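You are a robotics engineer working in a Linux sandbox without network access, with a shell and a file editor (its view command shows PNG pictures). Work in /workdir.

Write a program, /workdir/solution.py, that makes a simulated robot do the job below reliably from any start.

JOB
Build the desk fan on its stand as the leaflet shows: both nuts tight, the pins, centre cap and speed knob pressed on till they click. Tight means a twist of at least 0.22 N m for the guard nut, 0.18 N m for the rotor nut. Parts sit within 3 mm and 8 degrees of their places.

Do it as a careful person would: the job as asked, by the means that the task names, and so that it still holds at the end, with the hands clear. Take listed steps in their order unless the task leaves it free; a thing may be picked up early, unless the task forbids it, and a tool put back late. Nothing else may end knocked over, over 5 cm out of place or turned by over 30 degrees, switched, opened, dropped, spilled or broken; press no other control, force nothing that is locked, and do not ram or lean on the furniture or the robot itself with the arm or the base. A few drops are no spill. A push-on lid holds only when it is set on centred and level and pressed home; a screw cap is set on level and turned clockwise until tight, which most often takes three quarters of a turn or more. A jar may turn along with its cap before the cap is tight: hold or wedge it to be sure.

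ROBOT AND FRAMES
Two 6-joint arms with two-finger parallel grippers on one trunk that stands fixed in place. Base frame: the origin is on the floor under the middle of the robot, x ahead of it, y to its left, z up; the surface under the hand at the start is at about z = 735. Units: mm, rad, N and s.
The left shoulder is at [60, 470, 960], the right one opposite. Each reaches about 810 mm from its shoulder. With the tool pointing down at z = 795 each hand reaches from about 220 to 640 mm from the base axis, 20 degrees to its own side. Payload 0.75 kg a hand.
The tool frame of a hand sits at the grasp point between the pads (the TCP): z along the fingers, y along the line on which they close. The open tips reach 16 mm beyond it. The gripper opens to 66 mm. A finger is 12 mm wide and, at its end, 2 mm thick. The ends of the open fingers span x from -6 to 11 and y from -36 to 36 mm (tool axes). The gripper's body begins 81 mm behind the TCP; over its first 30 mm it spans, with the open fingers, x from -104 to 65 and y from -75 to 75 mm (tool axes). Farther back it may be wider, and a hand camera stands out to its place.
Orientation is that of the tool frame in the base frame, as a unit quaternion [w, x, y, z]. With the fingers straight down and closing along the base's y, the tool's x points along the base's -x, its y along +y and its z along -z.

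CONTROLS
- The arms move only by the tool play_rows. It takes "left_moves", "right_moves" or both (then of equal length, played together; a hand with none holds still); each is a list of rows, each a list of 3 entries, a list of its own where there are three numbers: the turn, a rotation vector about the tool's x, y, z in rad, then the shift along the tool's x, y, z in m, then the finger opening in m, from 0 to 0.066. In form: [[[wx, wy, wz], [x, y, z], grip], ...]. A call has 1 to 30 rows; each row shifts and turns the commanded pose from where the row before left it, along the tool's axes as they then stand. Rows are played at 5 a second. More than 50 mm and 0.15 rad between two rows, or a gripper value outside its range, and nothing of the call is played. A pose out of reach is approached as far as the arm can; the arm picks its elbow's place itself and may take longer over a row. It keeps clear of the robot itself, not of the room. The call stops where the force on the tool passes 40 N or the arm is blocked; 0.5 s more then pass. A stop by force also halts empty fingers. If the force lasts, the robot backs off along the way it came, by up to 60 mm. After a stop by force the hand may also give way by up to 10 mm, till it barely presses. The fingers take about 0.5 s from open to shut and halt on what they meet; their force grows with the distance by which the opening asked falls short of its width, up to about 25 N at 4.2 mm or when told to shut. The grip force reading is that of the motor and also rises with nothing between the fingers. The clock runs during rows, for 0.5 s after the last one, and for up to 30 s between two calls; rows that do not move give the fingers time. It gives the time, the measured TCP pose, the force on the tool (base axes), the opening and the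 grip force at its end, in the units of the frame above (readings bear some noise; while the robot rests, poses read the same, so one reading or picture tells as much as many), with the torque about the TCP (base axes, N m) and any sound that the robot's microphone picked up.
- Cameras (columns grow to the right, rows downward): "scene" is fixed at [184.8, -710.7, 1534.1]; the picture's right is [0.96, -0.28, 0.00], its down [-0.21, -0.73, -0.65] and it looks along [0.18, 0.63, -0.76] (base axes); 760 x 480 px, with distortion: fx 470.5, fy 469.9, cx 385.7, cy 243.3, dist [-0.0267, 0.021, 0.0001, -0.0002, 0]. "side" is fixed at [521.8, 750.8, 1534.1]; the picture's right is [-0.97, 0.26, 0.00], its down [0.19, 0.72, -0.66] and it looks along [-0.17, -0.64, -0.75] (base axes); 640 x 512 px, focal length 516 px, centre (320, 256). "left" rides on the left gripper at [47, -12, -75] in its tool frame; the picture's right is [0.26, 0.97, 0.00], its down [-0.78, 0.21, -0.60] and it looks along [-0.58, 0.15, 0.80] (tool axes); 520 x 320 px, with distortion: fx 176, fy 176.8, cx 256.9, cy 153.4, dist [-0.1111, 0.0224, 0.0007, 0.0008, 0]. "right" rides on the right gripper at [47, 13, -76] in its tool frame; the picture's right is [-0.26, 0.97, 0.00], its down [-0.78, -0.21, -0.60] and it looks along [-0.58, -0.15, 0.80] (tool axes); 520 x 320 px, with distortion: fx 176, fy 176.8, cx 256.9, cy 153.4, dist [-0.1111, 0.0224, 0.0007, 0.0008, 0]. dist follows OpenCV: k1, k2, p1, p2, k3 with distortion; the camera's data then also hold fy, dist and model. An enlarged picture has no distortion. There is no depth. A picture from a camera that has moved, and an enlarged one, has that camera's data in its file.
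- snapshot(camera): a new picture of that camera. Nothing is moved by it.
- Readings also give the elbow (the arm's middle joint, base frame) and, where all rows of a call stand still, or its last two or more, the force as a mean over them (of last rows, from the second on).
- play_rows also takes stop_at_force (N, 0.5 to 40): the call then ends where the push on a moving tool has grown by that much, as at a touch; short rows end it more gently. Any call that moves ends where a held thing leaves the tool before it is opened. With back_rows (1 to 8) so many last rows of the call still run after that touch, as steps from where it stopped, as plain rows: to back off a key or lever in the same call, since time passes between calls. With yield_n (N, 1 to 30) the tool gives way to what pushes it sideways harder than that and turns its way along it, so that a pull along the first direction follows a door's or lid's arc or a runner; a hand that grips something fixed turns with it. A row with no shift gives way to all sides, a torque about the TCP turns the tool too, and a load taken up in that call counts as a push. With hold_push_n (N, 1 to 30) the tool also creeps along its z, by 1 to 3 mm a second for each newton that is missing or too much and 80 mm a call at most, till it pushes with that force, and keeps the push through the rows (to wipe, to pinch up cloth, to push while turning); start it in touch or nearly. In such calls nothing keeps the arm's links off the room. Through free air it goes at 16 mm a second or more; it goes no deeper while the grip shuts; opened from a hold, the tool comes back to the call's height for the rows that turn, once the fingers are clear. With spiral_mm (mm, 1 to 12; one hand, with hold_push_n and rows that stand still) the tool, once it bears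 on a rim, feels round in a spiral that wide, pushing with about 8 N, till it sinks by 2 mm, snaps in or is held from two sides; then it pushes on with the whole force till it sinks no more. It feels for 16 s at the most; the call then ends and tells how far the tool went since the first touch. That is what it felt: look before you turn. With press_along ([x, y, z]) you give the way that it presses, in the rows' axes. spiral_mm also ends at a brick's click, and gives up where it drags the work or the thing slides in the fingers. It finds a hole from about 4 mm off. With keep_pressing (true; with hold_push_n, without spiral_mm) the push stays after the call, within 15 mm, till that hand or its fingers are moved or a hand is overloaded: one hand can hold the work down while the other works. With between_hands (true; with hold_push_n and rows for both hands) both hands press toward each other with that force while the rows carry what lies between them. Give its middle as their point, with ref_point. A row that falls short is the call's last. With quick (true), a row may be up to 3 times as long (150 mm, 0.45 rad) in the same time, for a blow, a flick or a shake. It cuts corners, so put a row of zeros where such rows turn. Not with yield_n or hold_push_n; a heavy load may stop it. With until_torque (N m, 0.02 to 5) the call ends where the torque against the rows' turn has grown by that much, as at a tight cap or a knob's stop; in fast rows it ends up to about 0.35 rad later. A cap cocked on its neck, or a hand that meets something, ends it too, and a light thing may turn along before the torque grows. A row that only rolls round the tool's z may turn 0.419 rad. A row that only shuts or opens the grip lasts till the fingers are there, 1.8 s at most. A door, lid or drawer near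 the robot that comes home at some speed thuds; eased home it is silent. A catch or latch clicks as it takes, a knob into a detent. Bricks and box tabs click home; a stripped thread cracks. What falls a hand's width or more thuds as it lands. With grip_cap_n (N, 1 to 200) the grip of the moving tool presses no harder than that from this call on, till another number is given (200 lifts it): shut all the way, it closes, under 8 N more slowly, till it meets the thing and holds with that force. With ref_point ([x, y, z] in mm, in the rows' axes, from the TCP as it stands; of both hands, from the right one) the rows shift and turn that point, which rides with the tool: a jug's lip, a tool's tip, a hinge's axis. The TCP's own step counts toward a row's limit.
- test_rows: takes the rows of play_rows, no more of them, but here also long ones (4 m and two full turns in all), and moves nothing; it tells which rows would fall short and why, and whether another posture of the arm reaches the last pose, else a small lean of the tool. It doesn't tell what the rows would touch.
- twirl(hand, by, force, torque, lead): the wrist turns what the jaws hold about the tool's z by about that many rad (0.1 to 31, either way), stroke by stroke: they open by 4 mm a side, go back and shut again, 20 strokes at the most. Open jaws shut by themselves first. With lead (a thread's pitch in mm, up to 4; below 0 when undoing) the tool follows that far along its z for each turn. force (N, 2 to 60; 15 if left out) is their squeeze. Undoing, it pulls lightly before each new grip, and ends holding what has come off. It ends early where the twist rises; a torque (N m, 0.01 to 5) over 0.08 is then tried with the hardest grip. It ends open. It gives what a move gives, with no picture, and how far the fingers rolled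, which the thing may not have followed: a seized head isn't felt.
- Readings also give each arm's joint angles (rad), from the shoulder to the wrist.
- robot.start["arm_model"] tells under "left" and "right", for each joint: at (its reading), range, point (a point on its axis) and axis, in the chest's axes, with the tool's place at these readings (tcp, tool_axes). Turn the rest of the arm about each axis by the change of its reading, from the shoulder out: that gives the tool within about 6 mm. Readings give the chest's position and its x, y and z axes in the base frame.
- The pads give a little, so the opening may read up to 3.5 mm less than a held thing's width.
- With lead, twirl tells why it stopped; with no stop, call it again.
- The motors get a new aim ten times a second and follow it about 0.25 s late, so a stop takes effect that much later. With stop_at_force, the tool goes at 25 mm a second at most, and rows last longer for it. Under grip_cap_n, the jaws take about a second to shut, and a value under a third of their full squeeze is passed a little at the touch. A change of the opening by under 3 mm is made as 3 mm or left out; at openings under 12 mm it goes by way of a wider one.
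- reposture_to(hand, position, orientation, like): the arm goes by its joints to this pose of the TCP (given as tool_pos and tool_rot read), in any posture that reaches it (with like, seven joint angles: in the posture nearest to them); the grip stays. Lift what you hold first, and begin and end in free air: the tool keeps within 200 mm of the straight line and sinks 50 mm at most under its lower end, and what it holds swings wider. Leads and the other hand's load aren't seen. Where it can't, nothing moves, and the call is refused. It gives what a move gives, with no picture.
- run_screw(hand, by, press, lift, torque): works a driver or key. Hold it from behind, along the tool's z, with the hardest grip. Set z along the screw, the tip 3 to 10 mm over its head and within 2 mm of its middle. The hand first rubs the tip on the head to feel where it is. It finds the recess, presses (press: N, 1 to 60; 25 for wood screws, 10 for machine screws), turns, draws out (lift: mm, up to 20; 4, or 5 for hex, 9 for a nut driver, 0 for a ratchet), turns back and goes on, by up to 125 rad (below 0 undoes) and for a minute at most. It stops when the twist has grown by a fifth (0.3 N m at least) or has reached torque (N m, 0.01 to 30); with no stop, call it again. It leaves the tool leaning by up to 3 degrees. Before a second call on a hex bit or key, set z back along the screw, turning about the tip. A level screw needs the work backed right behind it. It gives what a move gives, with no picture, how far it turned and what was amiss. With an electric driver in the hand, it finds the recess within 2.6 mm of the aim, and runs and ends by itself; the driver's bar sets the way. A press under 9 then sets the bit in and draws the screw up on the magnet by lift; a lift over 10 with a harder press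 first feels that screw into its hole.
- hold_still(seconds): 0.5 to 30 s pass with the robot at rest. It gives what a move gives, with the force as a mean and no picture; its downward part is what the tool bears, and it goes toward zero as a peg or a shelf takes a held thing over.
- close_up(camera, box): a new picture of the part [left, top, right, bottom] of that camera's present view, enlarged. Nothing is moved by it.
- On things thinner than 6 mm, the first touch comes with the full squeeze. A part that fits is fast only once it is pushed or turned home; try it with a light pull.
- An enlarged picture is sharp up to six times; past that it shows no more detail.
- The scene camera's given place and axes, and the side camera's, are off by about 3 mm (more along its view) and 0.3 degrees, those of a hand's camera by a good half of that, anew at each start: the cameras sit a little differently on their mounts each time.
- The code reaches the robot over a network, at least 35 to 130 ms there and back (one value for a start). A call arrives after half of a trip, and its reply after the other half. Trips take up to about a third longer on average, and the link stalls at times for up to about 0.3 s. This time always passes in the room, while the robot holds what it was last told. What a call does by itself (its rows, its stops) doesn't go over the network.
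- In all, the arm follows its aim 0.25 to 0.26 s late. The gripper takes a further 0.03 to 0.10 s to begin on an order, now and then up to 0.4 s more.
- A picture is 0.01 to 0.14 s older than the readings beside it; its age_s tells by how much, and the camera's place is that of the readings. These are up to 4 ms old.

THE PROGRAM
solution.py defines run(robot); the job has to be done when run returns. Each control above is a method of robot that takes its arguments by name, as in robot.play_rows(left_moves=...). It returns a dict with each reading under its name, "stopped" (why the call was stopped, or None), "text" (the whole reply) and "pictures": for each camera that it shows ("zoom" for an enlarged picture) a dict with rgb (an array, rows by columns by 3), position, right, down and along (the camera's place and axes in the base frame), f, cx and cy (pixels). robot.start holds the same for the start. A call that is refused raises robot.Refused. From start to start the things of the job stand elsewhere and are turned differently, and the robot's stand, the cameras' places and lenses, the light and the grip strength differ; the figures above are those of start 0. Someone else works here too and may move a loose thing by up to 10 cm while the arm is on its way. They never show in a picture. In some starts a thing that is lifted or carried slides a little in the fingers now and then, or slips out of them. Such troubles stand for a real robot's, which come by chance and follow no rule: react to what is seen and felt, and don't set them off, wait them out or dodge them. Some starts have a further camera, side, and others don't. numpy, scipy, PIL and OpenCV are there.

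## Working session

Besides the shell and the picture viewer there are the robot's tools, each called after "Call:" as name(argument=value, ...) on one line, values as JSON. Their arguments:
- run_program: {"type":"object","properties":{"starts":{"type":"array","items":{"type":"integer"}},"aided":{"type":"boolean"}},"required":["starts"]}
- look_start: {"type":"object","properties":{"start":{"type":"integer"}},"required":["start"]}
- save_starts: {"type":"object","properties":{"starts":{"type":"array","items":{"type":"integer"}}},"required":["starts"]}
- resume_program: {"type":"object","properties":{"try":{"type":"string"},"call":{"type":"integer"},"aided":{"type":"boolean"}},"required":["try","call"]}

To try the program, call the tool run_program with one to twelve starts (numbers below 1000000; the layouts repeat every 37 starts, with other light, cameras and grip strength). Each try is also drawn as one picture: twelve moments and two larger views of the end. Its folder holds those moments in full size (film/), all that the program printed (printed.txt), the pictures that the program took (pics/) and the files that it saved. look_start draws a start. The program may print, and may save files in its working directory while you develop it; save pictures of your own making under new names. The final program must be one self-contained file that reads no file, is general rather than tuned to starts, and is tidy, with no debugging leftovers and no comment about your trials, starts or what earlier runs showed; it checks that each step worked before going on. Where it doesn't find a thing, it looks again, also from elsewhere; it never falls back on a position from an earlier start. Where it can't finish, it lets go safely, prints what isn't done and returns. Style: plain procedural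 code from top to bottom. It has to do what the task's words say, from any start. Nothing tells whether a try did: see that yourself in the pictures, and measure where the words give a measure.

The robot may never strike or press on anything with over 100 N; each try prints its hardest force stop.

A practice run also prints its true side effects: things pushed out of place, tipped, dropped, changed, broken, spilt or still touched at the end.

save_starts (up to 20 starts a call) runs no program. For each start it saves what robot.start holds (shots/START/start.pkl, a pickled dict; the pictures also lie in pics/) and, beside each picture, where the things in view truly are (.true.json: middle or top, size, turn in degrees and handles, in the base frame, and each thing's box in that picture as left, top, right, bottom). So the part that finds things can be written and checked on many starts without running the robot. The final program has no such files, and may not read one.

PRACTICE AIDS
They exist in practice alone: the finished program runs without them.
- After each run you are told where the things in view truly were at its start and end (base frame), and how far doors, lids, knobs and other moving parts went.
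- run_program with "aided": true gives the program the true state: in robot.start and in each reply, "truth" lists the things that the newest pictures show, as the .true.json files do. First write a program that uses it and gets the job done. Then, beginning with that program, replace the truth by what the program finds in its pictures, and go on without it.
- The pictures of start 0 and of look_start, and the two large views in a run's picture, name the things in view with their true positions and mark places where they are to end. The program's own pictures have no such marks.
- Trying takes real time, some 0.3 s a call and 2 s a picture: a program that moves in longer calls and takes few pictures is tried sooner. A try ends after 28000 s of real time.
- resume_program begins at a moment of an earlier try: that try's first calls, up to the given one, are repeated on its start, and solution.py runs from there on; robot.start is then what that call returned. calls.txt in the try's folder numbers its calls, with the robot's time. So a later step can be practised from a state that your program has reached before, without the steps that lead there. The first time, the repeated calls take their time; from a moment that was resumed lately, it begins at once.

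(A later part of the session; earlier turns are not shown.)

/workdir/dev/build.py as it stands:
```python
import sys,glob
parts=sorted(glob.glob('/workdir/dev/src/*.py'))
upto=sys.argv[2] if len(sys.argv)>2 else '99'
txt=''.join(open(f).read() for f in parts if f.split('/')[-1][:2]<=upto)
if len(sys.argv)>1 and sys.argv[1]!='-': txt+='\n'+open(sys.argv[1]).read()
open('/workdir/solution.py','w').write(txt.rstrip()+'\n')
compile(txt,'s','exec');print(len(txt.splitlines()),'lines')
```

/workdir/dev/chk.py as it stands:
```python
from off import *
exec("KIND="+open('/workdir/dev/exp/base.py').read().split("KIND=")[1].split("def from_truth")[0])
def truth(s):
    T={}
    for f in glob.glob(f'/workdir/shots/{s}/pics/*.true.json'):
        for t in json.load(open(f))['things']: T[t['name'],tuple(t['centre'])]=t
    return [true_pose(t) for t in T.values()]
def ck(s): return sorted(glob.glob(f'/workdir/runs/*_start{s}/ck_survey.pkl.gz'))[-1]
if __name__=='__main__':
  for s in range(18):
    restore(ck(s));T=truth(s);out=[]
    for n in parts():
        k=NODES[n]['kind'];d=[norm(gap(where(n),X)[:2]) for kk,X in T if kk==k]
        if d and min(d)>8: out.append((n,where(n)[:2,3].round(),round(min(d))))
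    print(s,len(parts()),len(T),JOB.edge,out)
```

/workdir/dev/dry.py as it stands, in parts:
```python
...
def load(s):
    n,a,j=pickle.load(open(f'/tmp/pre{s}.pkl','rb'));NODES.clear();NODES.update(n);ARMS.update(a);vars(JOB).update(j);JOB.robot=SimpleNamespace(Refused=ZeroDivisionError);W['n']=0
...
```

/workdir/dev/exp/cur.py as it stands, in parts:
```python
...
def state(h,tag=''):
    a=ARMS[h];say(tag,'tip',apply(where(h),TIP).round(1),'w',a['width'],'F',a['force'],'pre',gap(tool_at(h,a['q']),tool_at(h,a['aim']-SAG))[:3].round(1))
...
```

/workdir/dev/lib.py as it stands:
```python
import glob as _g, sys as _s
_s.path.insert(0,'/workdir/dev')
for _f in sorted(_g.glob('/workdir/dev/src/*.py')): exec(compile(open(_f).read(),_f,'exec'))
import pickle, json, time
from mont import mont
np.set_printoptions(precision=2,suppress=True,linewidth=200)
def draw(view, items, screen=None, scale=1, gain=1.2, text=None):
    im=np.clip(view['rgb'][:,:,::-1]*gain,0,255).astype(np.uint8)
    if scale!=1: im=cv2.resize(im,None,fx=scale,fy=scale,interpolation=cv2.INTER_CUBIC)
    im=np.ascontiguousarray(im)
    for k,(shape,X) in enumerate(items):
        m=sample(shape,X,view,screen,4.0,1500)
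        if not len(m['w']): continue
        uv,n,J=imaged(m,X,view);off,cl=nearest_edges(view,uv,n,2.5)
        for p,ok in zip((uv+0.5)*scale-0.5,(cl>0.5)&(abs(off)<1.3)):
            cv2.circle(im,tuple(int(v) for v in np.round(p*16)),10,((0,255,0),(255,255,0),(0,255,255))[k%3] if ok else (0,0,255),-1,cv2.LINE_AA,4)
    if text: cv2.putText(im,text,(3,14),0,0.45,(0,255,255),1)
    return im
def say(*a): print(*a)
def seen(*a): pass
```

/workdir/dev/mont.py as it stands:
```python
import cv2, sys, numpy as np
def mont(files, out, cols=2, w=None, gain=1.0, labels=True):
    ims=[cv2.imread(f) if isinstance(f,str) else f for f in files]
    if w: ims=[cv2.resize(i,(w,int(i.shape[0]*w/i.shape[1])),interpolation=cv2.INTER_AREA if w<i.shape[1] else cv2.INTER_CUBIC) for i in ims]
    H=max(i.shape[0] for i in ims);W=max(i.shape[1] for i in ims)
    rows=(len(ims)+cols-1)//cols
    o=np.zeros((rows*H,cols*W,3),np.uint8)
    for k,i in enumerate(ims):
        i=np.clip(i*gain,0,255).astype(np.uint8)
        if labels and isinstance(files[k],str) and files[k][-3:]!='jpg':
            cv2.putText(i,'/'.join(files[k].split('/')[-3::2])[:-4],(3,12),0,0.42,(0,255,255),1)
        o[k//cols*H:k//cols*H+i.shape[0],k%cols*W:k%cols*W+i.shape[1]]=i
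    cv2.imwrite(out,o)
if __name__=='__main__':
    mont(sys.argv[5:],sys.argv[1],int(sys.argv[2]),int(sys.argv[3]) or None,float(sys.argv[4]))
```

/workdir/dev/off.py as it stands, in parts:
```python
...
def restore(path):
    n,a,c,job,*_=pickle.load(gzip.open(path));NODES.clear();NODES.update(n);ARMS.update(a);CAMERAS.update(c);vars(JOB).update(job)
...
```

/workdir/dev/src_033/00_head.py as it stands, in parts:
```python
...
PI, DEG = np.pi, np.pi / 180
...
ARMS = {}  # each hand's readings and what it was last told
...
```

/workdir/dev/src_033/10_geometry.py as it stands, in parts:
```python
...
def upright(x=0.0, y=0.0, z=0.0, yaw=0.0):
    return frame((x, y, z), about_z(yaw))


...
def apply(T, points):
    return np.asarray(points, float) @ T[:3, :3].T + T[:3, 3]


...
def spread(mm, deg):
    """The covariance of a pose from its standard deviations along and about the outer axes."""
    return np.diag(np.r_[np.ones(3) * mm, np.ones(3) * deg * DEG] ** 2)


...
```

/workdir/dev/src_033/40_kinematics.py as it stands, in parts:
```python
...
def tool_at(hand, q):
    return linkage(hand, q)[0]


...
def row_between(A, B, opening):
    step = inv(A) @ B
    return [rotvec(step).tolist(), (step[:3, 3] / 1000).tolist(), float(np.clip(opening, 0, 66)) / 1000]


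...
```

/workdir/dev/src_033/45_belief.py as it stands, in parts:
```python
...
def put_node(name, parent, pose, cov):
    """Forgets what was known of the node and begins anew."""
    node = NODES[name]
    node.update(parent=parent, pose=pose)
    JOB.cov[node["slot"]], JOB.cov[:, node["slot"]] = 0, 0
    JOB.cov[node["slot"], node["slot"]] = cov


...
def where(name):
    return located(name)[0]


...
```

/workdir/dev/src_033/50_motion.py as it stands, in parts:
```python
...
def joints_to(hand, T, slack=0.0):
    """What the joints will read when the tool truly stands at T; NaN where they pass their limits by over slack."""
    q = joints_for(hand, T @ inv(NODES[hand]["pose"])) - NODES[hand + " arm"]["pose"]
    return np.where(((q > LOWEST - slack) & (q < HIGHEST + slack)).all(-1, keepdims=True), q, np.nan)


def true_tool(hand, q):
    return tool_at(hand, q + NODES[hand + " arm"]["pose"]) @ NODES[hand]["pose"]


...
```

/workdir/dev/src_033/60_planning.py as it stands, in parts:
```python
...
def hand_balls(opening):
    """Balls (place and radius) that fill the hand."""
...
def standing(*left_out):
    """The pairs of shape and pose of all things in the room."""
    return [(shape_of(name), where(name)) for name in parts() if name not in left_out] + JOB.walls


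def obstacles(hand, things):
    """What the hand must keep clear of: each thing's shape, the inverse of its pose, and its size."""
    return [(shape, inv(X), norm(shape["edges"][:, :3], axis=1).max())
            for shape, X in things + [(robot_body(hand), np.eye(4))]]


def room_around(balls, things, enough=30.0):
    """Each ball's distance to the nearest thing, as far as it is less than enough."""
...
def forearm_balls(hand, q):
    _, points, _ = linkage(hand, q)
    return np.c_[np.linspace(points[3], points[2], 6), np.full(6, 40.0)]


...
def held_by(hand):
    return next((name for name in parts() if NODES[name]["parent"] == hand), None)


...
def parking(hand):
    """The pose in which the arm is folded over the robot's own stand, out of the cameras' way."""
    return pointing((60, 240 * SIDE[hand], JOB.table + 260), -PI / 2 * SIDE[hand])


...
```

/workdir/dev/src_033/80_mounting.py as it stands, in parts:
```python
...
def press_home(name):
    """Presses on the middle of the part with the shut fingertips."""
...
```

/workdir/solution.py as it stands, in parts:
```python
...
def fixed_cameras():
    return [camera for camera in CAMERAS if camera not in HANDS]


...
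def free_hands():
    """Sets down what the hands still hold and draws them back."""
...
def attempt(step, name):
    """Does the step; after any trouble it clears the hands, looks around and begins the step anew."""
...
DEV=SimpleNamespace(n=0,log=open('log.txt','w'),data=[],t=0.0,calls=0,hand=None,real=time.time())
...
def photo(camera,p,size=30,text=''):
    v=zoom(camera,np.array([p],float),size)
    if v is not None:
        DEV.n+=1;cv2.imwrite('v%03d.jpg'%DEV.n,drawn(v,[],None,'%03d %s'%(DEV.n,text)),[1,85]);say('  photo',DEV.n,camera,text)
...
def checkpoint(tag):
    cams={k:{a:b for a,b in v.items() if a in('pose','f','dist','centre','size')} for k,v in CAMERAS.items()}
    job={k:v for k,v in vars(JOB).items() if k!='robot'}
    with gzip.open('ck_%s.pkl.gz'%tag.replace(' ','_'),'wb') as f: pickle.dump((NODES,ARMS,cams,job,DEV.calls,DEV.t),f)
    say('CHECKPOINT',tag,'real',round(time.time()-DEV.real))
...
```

```bash
cd /workdir; cat dev/exp/base.py dev/off.py dev/x.sh dev/exp/r1.py dev/dry.py
```

```text
import gzip, pickle, traceback, os, time
np.set_printoptions(precision=2,suppress=True,linewidth=200)
DEV=SimpleNamespace(n=0,log=open('log.txt','w'),data=[],t=0.0,calls=0,hand=None,real=time.time())
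def say(*a):
    print('%6.1f c%d'%(DEV.t,DEV.calls),*a,file=DEV.log,flush=True)
def drawn(view, items, screen=None, text=None):
    im=view['rgb'][:,:,::-1].astype(np.float32);im=np.ascontiguousarray(np.clip(im*np.clip(110/im.mean(),1,2.5),0,255).astype(np.uint8))
    for k,(shape,X) in enumerate(items):
        m=sample(shape,X,view,screen,5.0,900)
        if not len(m['w']): continue
        uv,n,J=imaged(m,X,view);off,cl=nearest_edges(view,uv,n,2.5)
        for p,ok in zip(uv,(cl>0.5)&(abs(off)<1.3)):
            cv2.circle(im,tuple(int(v) for v in np.round(p*16)),12,(0,255,0) if ok else (0,0,255),-1,cv2.LINE_AA,4)
    if text: cv2.putText(im,text,(3,14),0,0.5,(0,255,255),1)
    return im
def seen(name,view,shape,found,screen,good,X):
    DEV.n+=1;g=gap(X,found['pose'])
    txt='%03d %s %s m%.2f n%d s%.0f %s'%(DEV.n,view['camera'],name,found['match'],found['count'],found['surprise'],'' if good else 'BAD')
    say('  see',txt,g[:3].round(1),(g[3:]/DEG).round(1))
    cv2.imwrite('v%03d.jpg'%DEV.n,drawn(view,[(shape,found['pose'])],screen,txt),[1,85])
    if view['camera'] in HANDS: DEV.data.append(dict(n=DEV.n,name=name,cam=view['camera'],q=ARMS[view['camera']]['q'].copy(),rel=inv(view['pose'])@found['pose'],R=view['pose'][:3,:3],info=found['info'],good=good,parent=NODES[name]['parent'],match=found['match']))
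def photo(camera,p,size=30,text=''):
    v=zoom(camera,np.array([p],float),size)
    if v is not None:
        DEV.n+=1;cv2.imwrite('v%03d.jpg'%DEV.n,drawn(v,[],None,'%03d %s'%(DEV.n,text)),[1,85]);say('  photo',DEV.n,camera,text)
class Spy:
    def __init__(s,r): s.r=r;s.start=r.start;s.Refused=r.Refused
    def __getattr__(s,k):
        def f(**kw):
            r=getattr(s.r,k)(**kw);DEV.calls+=1
            if 'time' in r:
                DEV.t=r['time']
                extra=[l for l in r['text'].split('\n') if not l.startswith(('stop','time:','left_','right_','chest','left joints allow','right joints allow'))]
                if extra or r.get('stopped'): say('  <',k,r.get('stopped'),extra)
            return r
        return f
KIND={'fan stand':'stand','brass spacer':'spacer','rotor hub':'hub','fan blade':'blade','hub cover':'cover','guard pin':'pin'}
def true_pose(t):
    k=KIND.get(t['name'],t['name']);X=upright(*t['centre'][:2],735,t['yaw']*DEG)
    if k=='stand': X=X@upright(0,35)
    if k=='blade': X=X@upright(-29,0)
    if k=='pin': X=X@frame((0,0,6.45),rot((0,PI/2,0)))
    return k,X
def from_truth(truth):
    n={}
    for t in truth:
        k,X=true_pose(t);n[k]=n.get(k,0)+1
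        add_node(k+(' %d'%n[k] if k in('blade','pin') else ''),None,X,spread((2,2,0.1),(0.05,0.05,0.01 if k in ROUND and k!='pin' else 3)),kind=k)
job_run=run
def main(robot): job_run(robot)
def run(robot):
    try: main(Spy(robot))
    except Exception: print(traceback.format_exc().strip().split("\n")[-1][:150]);say(traceback.format_exc())
    say('end; real',round(time.time()-DEV.real))
    pickle.dump((DEV.data,NODES,JOB.cov,ARMS,CAMERAS and {k:{a:b for a,b in v.items() if a in('pose','f','dist','centre','size')} for k,v in CAMERAS.items()}),open('state.pkl','wb'))
def checkpoint(tag):
    cams={k:{a:b for a,b in v.items() if a in('pose','f','dist','centre','size')} for k,v in CAMERAS.items()}
    job={k:v for k,v in vars(JOB).items() if k!='robot'}
    with gzip.open('ck_%s.pkl.gz'%tag.replace(' ','_'),'wb') as f: pickle.dump((NODES,ARMS,cams,job,DEV.calls,DEV.t),f)
    say('CHECKPOINT',tag,'real',round(time.time()-DEV.real))
def restore(robot,path):
    n,a,c,job,DEV.calls,DEV.t=pickle.load(gzip.open(path));NODES.update(n);ARMS.update(a);CAMERAS.update(c);vars(JOB).update(job);JOB.robot=robot
def azimuth(hand,p): return np.arctan2(*(np.array(p)-SHOULDER[hand])[1::-1])
def state(h,tag=''):
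    a=ARMS[h];say(tag,'tip',apply(where(h),TIP).round(1),'w',a['width'],'F',a['force'],'pre',gap(tool_at(h,a['q']),tool_at(h,a['aim']-SAG))[:3].round(1))
def rel(name,other='stand'):
    g=inv(where(other))@where(name);return '%s rel %s %s'%(name,g[:3,3],(rotvec(g)/DEG).round(1))
# offline: restore a checkpoint and stub the robot
from lib import *
import gzip
def restore(path):
    n,a,c,job,*_=pickle.load(gzip.open(path));NODES.clear();NODES.update(n);ARMS.update(a);CAMERAS.update(c);vars(JOB).update(job)
def plot(items=(),name='a'):
    im=np.dstack([JOB.ground*90+40]*3).astype(np.uint8)
    for n in parts():
        cv2.polylines(im,[footprint(shape_of(n),where(n))],True,(0,255,255),1);cv2.putText(im,n,tuple(footprint(shape_of(n),where(n))[0,0]),0,0.4,(255,255,255),1)
    for s,X in list(JOB.walls)+list(items): cv2.polylines(im,[footprint(s,X)],True,(0,0,255),1)
    return im
def pic(path):
    j=json.load(open(path[:-3]+'json'));j['rgb']=cv2.imread(path)[:,:,::-1].copy();return j
def last_scan(run,cam='scene'):
    fs=sorted(glob.glob(run+'/pics/*_zoom.png'));X=where(cam+' camera');t=[]
    for f in fs[::-1]:
        j=json.load(open(f[:-3]+'json'))
        if norm(np.array(j['position'])-X[:3,3])<20: t.append(view_of(pic(f),X))
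        elif t: break
    return top_view(cam,X[:3,3],t[:10])
import glob
cd /workdir/dev; cat exp/base.py "$@" > exp/cur.py; python build.py exp/cur.py
def resume(robot,path,steps):
    restore(robot,path)
    for name in steps:
        say('=====',name);attempt(carry_out,name);checkpoint(name)
    free_hands()
def main(robot): resume(robot,'/workdir/runs/028_start41/ck_front_guard.pkl.gz',STEPS[-5:])
# kinematic dry run from the survey checkpoints: python dry.py starts [jitter seed]
import sys,glob as _g;sys.path.insert(0,'/workdir/dev')
exec(open('/workdir/dev/lib.py').read());exec(open('/workdir/dev/off.py').read().replace('from lib import *',''));exec(open('/workdir/dev/chk.py').read().replace('from off import *','').split("if __name__")[0])
import warnings;warnings.simplefilter('ignore')
LOG=[];W={}
def say(*a): LOG.append(' '.join(str(x) for x in a))
def checkpoint(*a): pass
def state(*a): pass
def rel(*a): return ''
def lead(hand,path,opening=None,rest=0):
    a=ARMS[hand];a['q']=path[-1];a['aim']=path[-1];a['opening']=a['opening'] if opening is None else opening
    return {'stopped':None,'text':''}
follow=lead
def bear(*a,**k): pass
def set_fingers(hand,opening,wait=2,**o): ARMS[hand]['opening']=opening;ARMS[hand]['width']=opening or W['w']-1;return {'stopped':None}
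_grasp=grasp
def grasp(name,way): W['w']=way['width'];W['n']+=1;_grasp(name,way)
def look(*a,**k): return {'match':1}
def look_at_fan(*a,**k): pass
def take_stock(): pass
def loosen(*a): pass
def enter(hand,name,seat,gate): line_up(hand,name,seat,gate);push_to(hand,tool_for(name,seat,max(gate-5.5,seat[2,3]-2)),2)
def press(hand,point,forces,sink):
    if forces[-1]>20: JOB.clicks+=1
def feel_round(hand): pass
def check_seat(*a): pass
def screw_on(name):
    hand,seat=bring(name);enter(hand,name,seat,FITS[name][1]);push_to(hand,tool_for(name,seat,seat[2,3]));release(hand,name)
_release=release
def release(hand,name):
    kind=NODES[name]['kind'];base=FITS[kind][0];X=fan_for(kind)@nearest_seat(name)
    let_go(hand,name,base);NODES[name]['pose']=inv(where(base))@X
def put_down(hand,name,X):
    travel(hand, raised(X @ inv(NODES[name]["pose"]), 18));slide_to(hand,X @ inv(NODES[name]["pose"]));let_go(hand,name,None);NODES[name]['pose']=NODES[name]['rest']=X
RACK={2:(468,-296),6:(371,-341),7:(374,-542),12:(323,-388),13:(371,-294),15:(419,-293),16:(319,-343),17:(323,-340),3:(371,-389),11:(323,-343)}
def prepare(s,jit=0):
    restore(ck(s));JOB.robot=SimpleNamespace(Refused=ZeroDivisionError);JOB.tried=[];JOB.cov*=1e-6
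    T=truth(s);pins=[X for k,X in T if k=='pin']
    if s in(10,12,13):
        for k,X in enumerate(pins): NODES['pin %d'%(k+1)].update(pose=X,rest=X)
    if 'spacer' not in NODES:
        X=[X for k,X in T if k=='spacer'][0];add_node('spacer',None,X,spread(0.01,0.01),kind='spacer',rest=X)
    if s in RACK: NODES['rack']['pose']=upright(*RACK[s],735)
    if s==11: JOB.edge=195;JOB.ground[:45]=0
def load(s):
    n,a,j=pickle.load(open(f'/tmp/pre{s}.pkl','rb'));NODES.clear();NODES.update(n);ARMS.update(a);vars(JOB).update(j);JOB.robot=SimpleNamespace(Refused=ZeroDivisionError);W['n']=0
def jitter(rng,n=3):
    for name in rng.permutation([p for p in loose_parts() if 'guard'!=p[-5:]])[:n]:
        spots,_=free_spots(name);d=norm((spots-where(name))[:,:2,3],axis=1);k=np.flatnonzero((d<100)&(d>50))
        if len(k): NODES[name]['pose']=NODES[name]['rest']=spots[rng.choice(k)]
def dry(s,jit=0):
    prepare(s);LOG.clear();W['n']=0;t=time.process_time();res='ok';rng=np.random.default_rng(jit*100+s)
    if jit: jitter(rng,8)
    for name in STEPS:
        say('=====',name);JOB.clicks=0
        pickle.dump((NODES,ARMS,{k:v for k,v in vars(JOB).items() if k!='robot'}),open(f'/tmp/pre{s}.pkl','wb'))
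        try: carry_out(name)
        except Trouble as e: res='FAIL %s: %s'%(name,e);break
    site=[l for l in LOG if l.startswith('SITE')][0]
    hard=[' '.join(l.split()[1:3])[:8].replace(' l','').replace(' r','')+'='+l.split('cost ')[1].split()[0][:3] for l in LOG if l.startswith('PLAN') and 'True' in l and float(l.split('cost ')[1].split()[0])>3.5]
    print(s,'e%d'%JOB.edge,site.split('->')[1].split('cost')[0],'aside',sum(l.startswith('ASIDE') for l in LOG),'grips',W['n'],'%.0fs'%(time.process_time()-t),res,hard,flush=True)
    open(f'/tmp/dry{s}.txt','w').write('\n'.join(LOG))
    cv2.imwrite(f'/tmp/dry{s}.png',plot(JOB.planned)[:,100:1250])
if __name__=='__main__':
    for s in eval(sys.argv[1]): dry(s,int(sys.argv[2]) if len(sys.argv)>2 else 0)
```

```bash
cd /workdir; ls runs/033_start19/pics | tail -30; python dev/mont.py view/a.png 4 400 1.0 runs/033_start19/v726.jpg runs/033_start19/v727.jpg runs/033_start19/v728.jpg runs/033_start19/v731.jpg runs/033_start19/v732.jpg runs/033_start19/v733.jpg runs/033_start19/v742.jpg runs/033_start19/film/11_1194s.png; cat dev/src/40_kinematics.py
```

```text
979_zoom.json
979_zoom.png
981_zoom.json
981_zoom.png
985_zoom.json
985_zoom.png
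987_zoom.json
987_zoom.png
988_zoom.json
988_zoom.png
989_zoom.json
989_zoom.png
990_zoom.json
990_zoom.png
991_zoom.json
991_zoom.png
992_zoom.json
992_zoom.png
993_zoom.json
993_zoom.png
994_zoom.json
994_zoom.png
995_zoom.json
995_zoom.png
996_zoom.json
996_zoom.png
998_zoom.json
998_zoom.png
999_zoom.json
999_zoom.png
# ---------------------------------------------------------------- the arms' geometry

HANDS = ("left", "right")
SIDE = {"left": 1, "right": -1}
SHOULDER = {hand: np.array([60.0, 470.0 * SIDE[hand], 960.0]) for hand in HANDS}
UPPER_ARM, ELBOW_SET, FOREARM, WRIST_TO_TCP = 305.94, np.arctan2(60, 300), 300.0, 200.0
TIP = np.array([3.0, 0.0, 15.0])  # where the fingers pinch, in the tool's frame
NAIL = np.array([7.0, 0.0, 16.0])  # the corner of the shut fingertips
LOWEST = np.array([-3.02, -1.78, 0.28, -3.02, 0.23, -3.02])
HIGHEST = np.array([3.02, 1.19, 3.02, 3.02, 2.12, 3.02])
SAG = np.array([0, -11, 3, 0, -2.5, 0]) / 1000  # a joint's aim less its reading, in the middle of its play
STIFFNESS = np.array([70, 250, 300, 20, 100, 5])  # N m / rad


def play_at(q):
    """How far each joint's aim may stray before friction lets it move; the shoulder's grows with its load."""
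    reach = UPPER_ARM * np.sin(q[1] + ELBOW_SET) + FOREARM * np.sin(q[1] + q[2])
    return np.array([2, 1.7 + 0.026 * abs(reach), 6.4, 3, 3.6, 1.8]) / 1000


def linkage(hand, q):
    """The tool's pose, and a point on each joint's axis with the axis' direction."""
    s = -SIDE[hand]
    base = about_z(s * q[0])
    fore = base @ about_y(q[1] + q[2])
    rolled = fore @ about_z(s * q[3])
    R = rolled @ about_y(q[4]) @ about_z(s * q[5])
    elbow = SHOULDER[hand] + UPPER_ARM * (base @ about_y(q[1] + ELBOW_SET))[:, 2]
    wrist = elbow + FOREARM * fore[:, 2]
    points = np.array([SHOULDER[hand], SHOULDER[hand], elbow, wrist, wrist, wrist])
    axes = np.array([s * base[:, 2], base[:, 1], base[:, 1], s * fore[:, 2], rolled[:, 1], s * R[:, 2]])
    return frame(wrist + WRIST_TO_TCP * R[:, 2], R), points, axes


def tool_at(hand, q):
    return linkage(hand, q)[0]


def jacobian(hand, q, point=None):
    """How each joint nudges a pose at point (the TCP if left out) that rides with the tool."""
    T, points, axes = linkage(hand, q)
    return np.r_[np.cross(axes, (T[:3, 3] if point is None else point) - points).T, axes.T]


def joints_for(hand, T):
    """The joint angles that put the tool at T, or at each of many poses; NaN where the arm is too short."""
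    s = -SIDE[hand]
    x, y, z = np.moveaxis(T[..., :3, 3] - WRIST_TO_TCP * T[..., :3, 2] - SHOULDER[hand], -1, 0)
    cos = (x * x + y * y + z * z - UPPER_ARM ** 2 - FOREARM ** 2) / (2 * UPPER_ARM * FOREARM)
    bend, turn = np.arccos(np.where(abs(cos) <= 1, cos, np.nan)), np.arctan2(y, x)
    lean = np.arctan2(np.hypot(x, y), z) - np.arctan2(FOREARM * np.sin(bend), UPPER_ARM + FOREARM * cos)
    pitch = lean + bend
    along = np.stack([np.sin(pitch) * np.cos(turn), np.sin(pitch) * np.sin(turn), np.cos(pitch)], -1)
    across = np.stack([-np.sin(turn), np.cos(turn), 0 * turn], -1)
    M = np.stack([np.cross(across, along), across, along], -2) @ T[..., :3, :3]
    return np.stack([s * turn, lean - ELBOW_SET, bend + ELBOW_SET, s * np.arctan2(M[..., 1, 2], M[..., 0, 2]),
                     np.arccos(np.clip(M[..., 2, 2], -1, 1)), s * np.arctan2(M[..., 2, 1], -M[..., 2, 0])], -1)


def pointing(p, yaw=0.0, tilt=0.0):
    """A tool pose with the fingers down; at yaw 0 they close along y, and tilt swings them toward +x."""
    return frame(p, about_z(yaw) @ about_y(PI - tilt))


def read_pose(reply, hand):
    w, x, y, z = reply[hand + "_tool_rot"]
    return frame(reply[hand + "_tool_pos"], Rotation.from_quat([x, y, z, w]).as_matrix())


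def read_joints(reply, hand):
    return np.delete(np.array(reply[hand + "_joint angles"], float), 2)


def row_between(A, B, opening):
    step = inv(A) @ B
    return [rotvec(step).tolist(), (step[:3, 3] / 1000).tolist(), float(np.clip(opening, 0, 66)) / 1000]


def finger_corners(opening, side):
    sections = ((16, -1.2, 8.4, -0.2, 2), (-20, -13.4, 15.8, 2.9, 16), (-42, -27, 26, 4.5, 24), (-81, -27, 26, 5, 24))
    return np.array([(x, side * (opening / 2 + y), z) for z, x0, x1, y0, y1 in sections
                     for x in (x0, x1) for y in (y0, y1)])


def finger_shape(opening):
    """The fingers as their own camera sees them: two solids, and the outline of their tips."""
    shape = new_shape()
    for side in (-1, 1):
        planes = np.unique(ConvexHull(finger_corners(opening, side)).equations.round(6), axis=0)
        shape["blocks"].append(planes * [1, 1, 1, -1])
        line = np.array([(15.76, 15.7, -20), (8.38, 0.22, 16.16), (-1.13, -0.3, 14.73), (-15.07, 3.44, -25)])
        line = (line + (0, opening / 2, 0)) * (1, side, 1)
        add_edges(shape, line[:-1], line[1:])
    return shape
```

View /workdir/view/a.png

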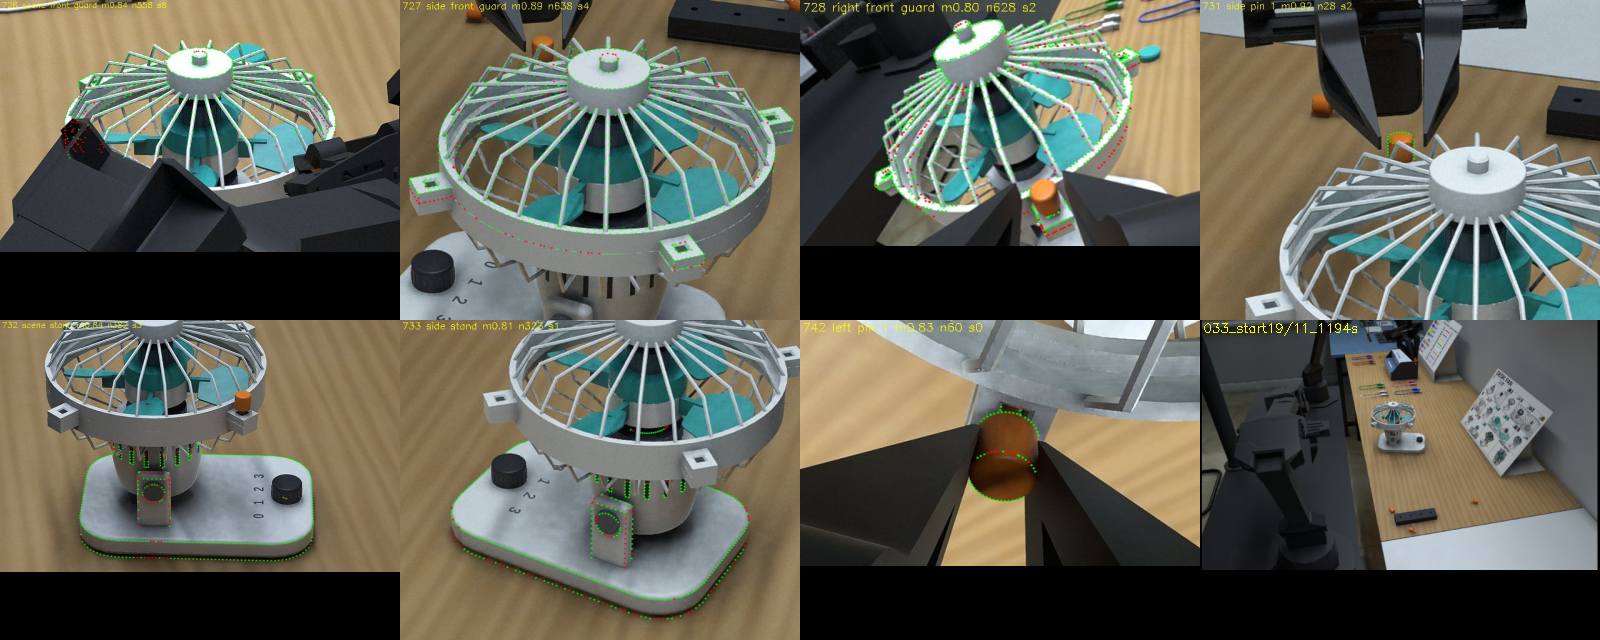

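```bash
cd /workdir/dev; export OMP_NUM_THREADS=1; cat > /tmp/a19.py <<'E'
import sys;sys.path.insert(0,'/workdir/dev')
exec(open('/workdir/dev/lib.py').read());exec(open('/workdir/dev/off.py').read().replace('from lib import *',''))
np.set_printoptions(precision=2,suppress=True,linewidth=200)
def say(*a): pass
restore('/workdir/runs/033_start19/ck_front_guard.pkl.gz')
D=pickle.load(open('/workdir/runs/033_start19/state.pkl','rb'))
q={d['n']:d['q'] for d in D[0]}
print({k:v for k,v in q.items() if k>=720})
ARMS['right'].update(q=q[729],aim=q[729],opening=21,width=21)
ARMS['left']['q']=joints_to('left',parking('left'))
put_node('pin 1','stand',upright(-69.34,-72.08,148.94,31.9*DEG),spread(1,1))
print(where('pin 1')[:3,3],where('stand')[:3,3])
def follow(hand,path,opening=None,rest=0):
    things=obstacles(hand,standing(held_by(hand)));a0=ARMS[hand]['q']
    for aim in path:
        for n in itertools.count(1):
            poses=[tool_at(hand,a0+(aim-a0)*k/n) for k in range(n+1)]
            piece=[row_between(A,B,0) for A,B in zip(poses,poses[1:])]
            if all(norm(t)<0.145 and norm(s)<0.045 for t,s,_ in piece): break
        for k in range(n+1):
            qq=a0+(aim-a0)*k/n;b=hand_balls(21);b[:,:3]=apply(true_tool(hand,qq),b[:,:3]);r=room_around(np.r_[b,forearm_balls(hand,qq)],things,60)
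            print(k,qq,true_tool(hand,qq)[:3,3],true_tool(hand,qq)[:3,2],r.min().round(1),r.argmin())
        a0=aim
    raise SystemExit
press_home('pin 1')
E
python /tmp/a19.py
```

```text
{720: array([0.64, 1.  , 0.95, 1.34, 1.18, 1.34]), 721: array([0.64, 1.  , 0.95, 1.34, 1.18, 1.34]), 722: array([0.64, 1.  , 0.95, 1.34, 1.18, 1.34]), 725: array([0.64, 1.  , 0.92, 1.28, 1.18, 1.39]), 728: array([0.64, 1.  , 0.92, 1.28, 1.18, 1.39]), 729: array([0.64, 1.  , 0.92, 1.28, 1.18, 1.39]), 740: array([ 0.84,  0.65,  1.04,  0.  ,  1.23, -0.23]), 741: array([ 0.84,  0.66,  1.09,  0.02,  1.15, -0.26]), 742: array([ 0.82,  0.67,  1.06,  0.02,  1.21, -0.26])}
[449.77  43.56 884.25] [393.94 126.37 735.22]
0 [0.64 1.   0.92 1.28 1.18 1.39] [456.56  33.53 896.21] [-0.32  0.87 -0.36] 1 0
1 [0.64 0.97 0.92 1.27 1.19 1.43] [456.56  33.53 916.21] [-0.32  0.87 -0.36] 14 0
0 [0.64 0.97 0.92 1.27 1.19 1.43] [456.56  33.53 916.21] [-0.32  0.87 -0.36] 14 0
1 [0.64 0.94 0.9  1.25 1.2  1.47] [456.56  33.53 936.21] [-0.32  0.87 -0.36] 29 0
0 [0.64 0.94 0.9  1.25 1.2  1.47] [456.56  33.53 936.21] [-0.32  0.87 -0.36] 29 0
1 [0.64 0.91 0.88 1.24 1.22 1.52] [456.56  33.53 956.21] [-0.32  0.87 -0.36] 46 0
0 [0.64 0.91 0.88 1.24 1.22 1.52] [456.56  33.53 956.21] [-0.32  0.87 -0.36] 46 0
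1 [0.64 0.89 0.86 1.22 1.23 1.57] [456.56  33.53 976.21] [-0.32  0.87 -0.36] 60 0
0 [0.64 0.89 0.86 1.22 1.23 1.57] [456.56  33.53 976.21] [-0.32  0.87 -0.36] 60 0
1 [0.65 0.88 0.85 1.16 1.22 1.48] [451.73  35.7  971.63] [-0.32  0.85 -0.41] 57 0
2 [0.67 0.88 0.84 1.1  1.22 1.39] [447.51  37.48 967.36] [-0.32  0.83 -0.46] 50 0
3 [0.68 0.87 0.84 1.04 1.21 1.3 ] [443.88  38.92 963.43] [-0.31  0.8  -0.51] 44 0
4 [0.7  0.86 0.83 0.98 1.21 1.21] [440.84  40.03 959.91] [-0.3   0.78 -0.55] 39 0
5 [0.71 0.86 0.83 0.92 1.2  1.13] [438.38  40.88 956.81] [-0.28  0.75 -0.6 ] 35 0
6 [0.73 0.85 0.82 0.86 1.19 1.04] [436.48  41.49 954.19] [-0.26  0.73 -0.64] 32 0
7 [0.74 0.84 0.81 0.79 1.19 0.95] [435.13  41.9  952.08] [-0.24  0.7  -0.68] 29 0
8 [0.76 0.84 0.81 0.73 1.18 0.86] [434.29  42.14 950.51] [-0.21  0.67 -0.71] 27 0
9 [0.77 0.83 0.8  0.67 1.18 0.77] [433.94  42.26 949.51] [-0.18  0.64 -0.74] 26 0
10 [0.79 0.82 0.8  0.61 1.17 0.68] [434.05  42.29 949.12] [-0.15  0.62 -0.77] 26 0
11 [0.8  0.82 0.79 0.55 1.16 0.6 ] [434.59  42.24 949.36] [-0.11  0.59 -0.8 ] 26 1
12 [0.82 0.81 0.79 0.49 1.16 0.51] [435.51  42.16 950.26] [-0.08  0.56 -0.82] 28 0
13 [0.83 0.81 0.78 0.43 1.15 0.42] [436.78  42.07 951.82] [-0.04  0.54 -0.84] 30 1
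14 [0.84 0.8  0.77 0.37 1.14 0.33] [438.34  41.99 954.09] [ 0.01  0.51 -0.86] 32 2
15 [0.86 0.79 0.77 0.3  1.14 0.24] [440.17  41.95 957.06] [ 0.05  0.49 -0.87] 36 2
16 [0.87 0.79 0.76 0.24 1.13 0.15] [442.21  41.95 960.75] [ 0.09  0.47 -0.88] 38 23
17 [0.89 0.78 0.76 0.18 1.13 0.07] [444.4   42.02 965.17] [ 0.14  0.45 -0.88] 42 23
18 [ 0.9   0.77  0.75  0.12  1.12 -0.02] [446.71  42.17 970.32] [ 0.19  0.43 -0.89] 46 23
19 [ 0.92  0.77  0.74  0.06  1.11 -0.11] [449.08  42.41 976.21] [ 0.23  0.41 -0.88] 51 23
0 [ 0.92  0.77  0.74  0.06  1.11 -0.11] [449.08  42.41 976.21] [ 0.23  0.41 -0.88] 51 23
1 [ 0.92  0.76  0.82  0.06  1.04 -0.12] [449.08  42.41 954.74] [ 0.23  0.41 -0.88] 31 23
0 [ 0.92  0.76  0.82  0.06  1.04 -0.12] [449.08  42.41 954.74] [ 0.23  0.41 -0.88] 31 23
1 [ 0.92  0.77  0.88  0.06  0.97 -0.12] [449.08  42.41 933.27] [ 0.23  0.41 -0.88] 15 23
```

```bash
cd /workdir; grep CHECKPOINT runs/033_start19/log.txt | tail -1; cat > dev/exp/r2.py <<'E'
def resume(robot,path,steps):
    restore(robot,path)
    for name in steps:
        say('=====',name);attempt(carry_out,name);checkpoint(name)
    free_hands()
_send=send
def send(hand,aims,opening=None,**o):
    r=_send(hand,aims,opening,**o);a=ARMS[hand]
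    say('   sent',hand,len(aims),'q',a['q'].round(3).tolist(),'aim-q',((aims[-1]-a['q'])*1000).round().tolist(),'F',a['force'],'Tq',r[hand+'_torque'],'p',where(hand)[:3,3].round(1),'w',a['width'],'q7',r[hand+'_joint angles'],'elbow',r[hand+'_elbow'])
    if r['stopped'] or DEV.calls in(1293,1294,1295):
        for c in fixed_cameras(): photo(c,where(hand)[:3,3],150,'stop')
    return r
def main(robot): resume(robot,'/workdir/runs/033_start19/ck_front_guard.pkl.gz',['pin 1'])
E
dev/x.sh exp/r2.py; python -m py_compile solution.py
```

```text
1098.9 c1249 CHECKPOINT front guard real 1959
2316 lines
```

Call:
resume_program(try="033_start19", call=1249, aided=true)

```text
start 19: the program ran to its end; ended at 1199 s after 98 calls; force stops 0; side effects: none; picture: runs/034_start19/film.png
truly, at the start (base frame, mm): fan stand middle [594.0, 84.0, 818.0], turned 91.0 degrees; rear guard middle [602.0, 326.0, 757.0], turned -99.0 degrees; brass spacer middle [419.0, 34.0, 740.0], turned 114.0 degrees; rotor hub middle [439.0, 113.0, 744.0], turned 39.0 degrees; fan blade middle [297.0, -126.0, 748.0], turned -49.0 degrees; fan blade middle [327.0, -21.0, 748.0], turned 93.0 degrees; fan blade middle [287.0, 156.0, 748.0], turned -75.0 degrees; fan blade middle [403.0, -181.0, 748.0], turned 148.0 degrees; hub cover middle [302.0, 322.0, 742.0], turned 79.0 degrees; front guard middle [565.0, -123.0, 768.0], turned -102.0 degrees; guard nut middle [419.0, 344.0, 741.0], turned -118.0 degrees; rotor nut middle [416.0, 549.0, 745.0], turned -173.0 degrees; guard pin middle [420.0, -79.0, 742.0], turned -134.0 degrees; guard pin middle [298.0, -240.0, 742.0], turned -56.0 degrees; guard pin middle [584.0, -261.0, 742.0], turned 0.0 degrees; guard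 pin middle [349.0, -342.0, 742.0], turned 137.0 degrees
truly, at the end (base frame, mm): fan stand middle [428.0, 125.0, 818.0], turned 79.0 degrees; rear guard middle [394.0, 132.0, 852.0], turned -100.0 degrees; brass spacer middle [394.0, 131.0, 851.0], turned 144.0 degrees; rotor hub middle [394.0, 131.0, 865.0], turned 75.0 degrees; fan blade middle [377.0, 88.0, 873.0], turned -105.0 degrees; fan blade middle [351.0, 147.0, 873.0], turned 166.0 degrees; fan blade middle [437.0, 115.0, 873.0], turned -15.0 degrees; fan blade middle [410.0, 174.0, 873.0], turned 76.0 degrees; hub cover middle [394.0, 130.0, 881.0], turned 62.0 degrees; front guard middle [394.0, 131.0, 904.0], turned -10.0 degrees; guard nut middle [394.0, 131.0, 839.0], turned -143.0 degrees; rotor nut middle [394.0, 131.0, 899.0], turned 112.0 degrees; guard pin middle [451.0, 49.0, 881.0], turned -65.0 degrees; guard pin middle [298.0, -240.0, 742.0], turned -56.0 degrees; guard pin middle [584.0, -261.0, 742.0], turned 0.0 degrees; guard pin middle [349.0, -342.0, 742.0], turned 137.0 degrees
```

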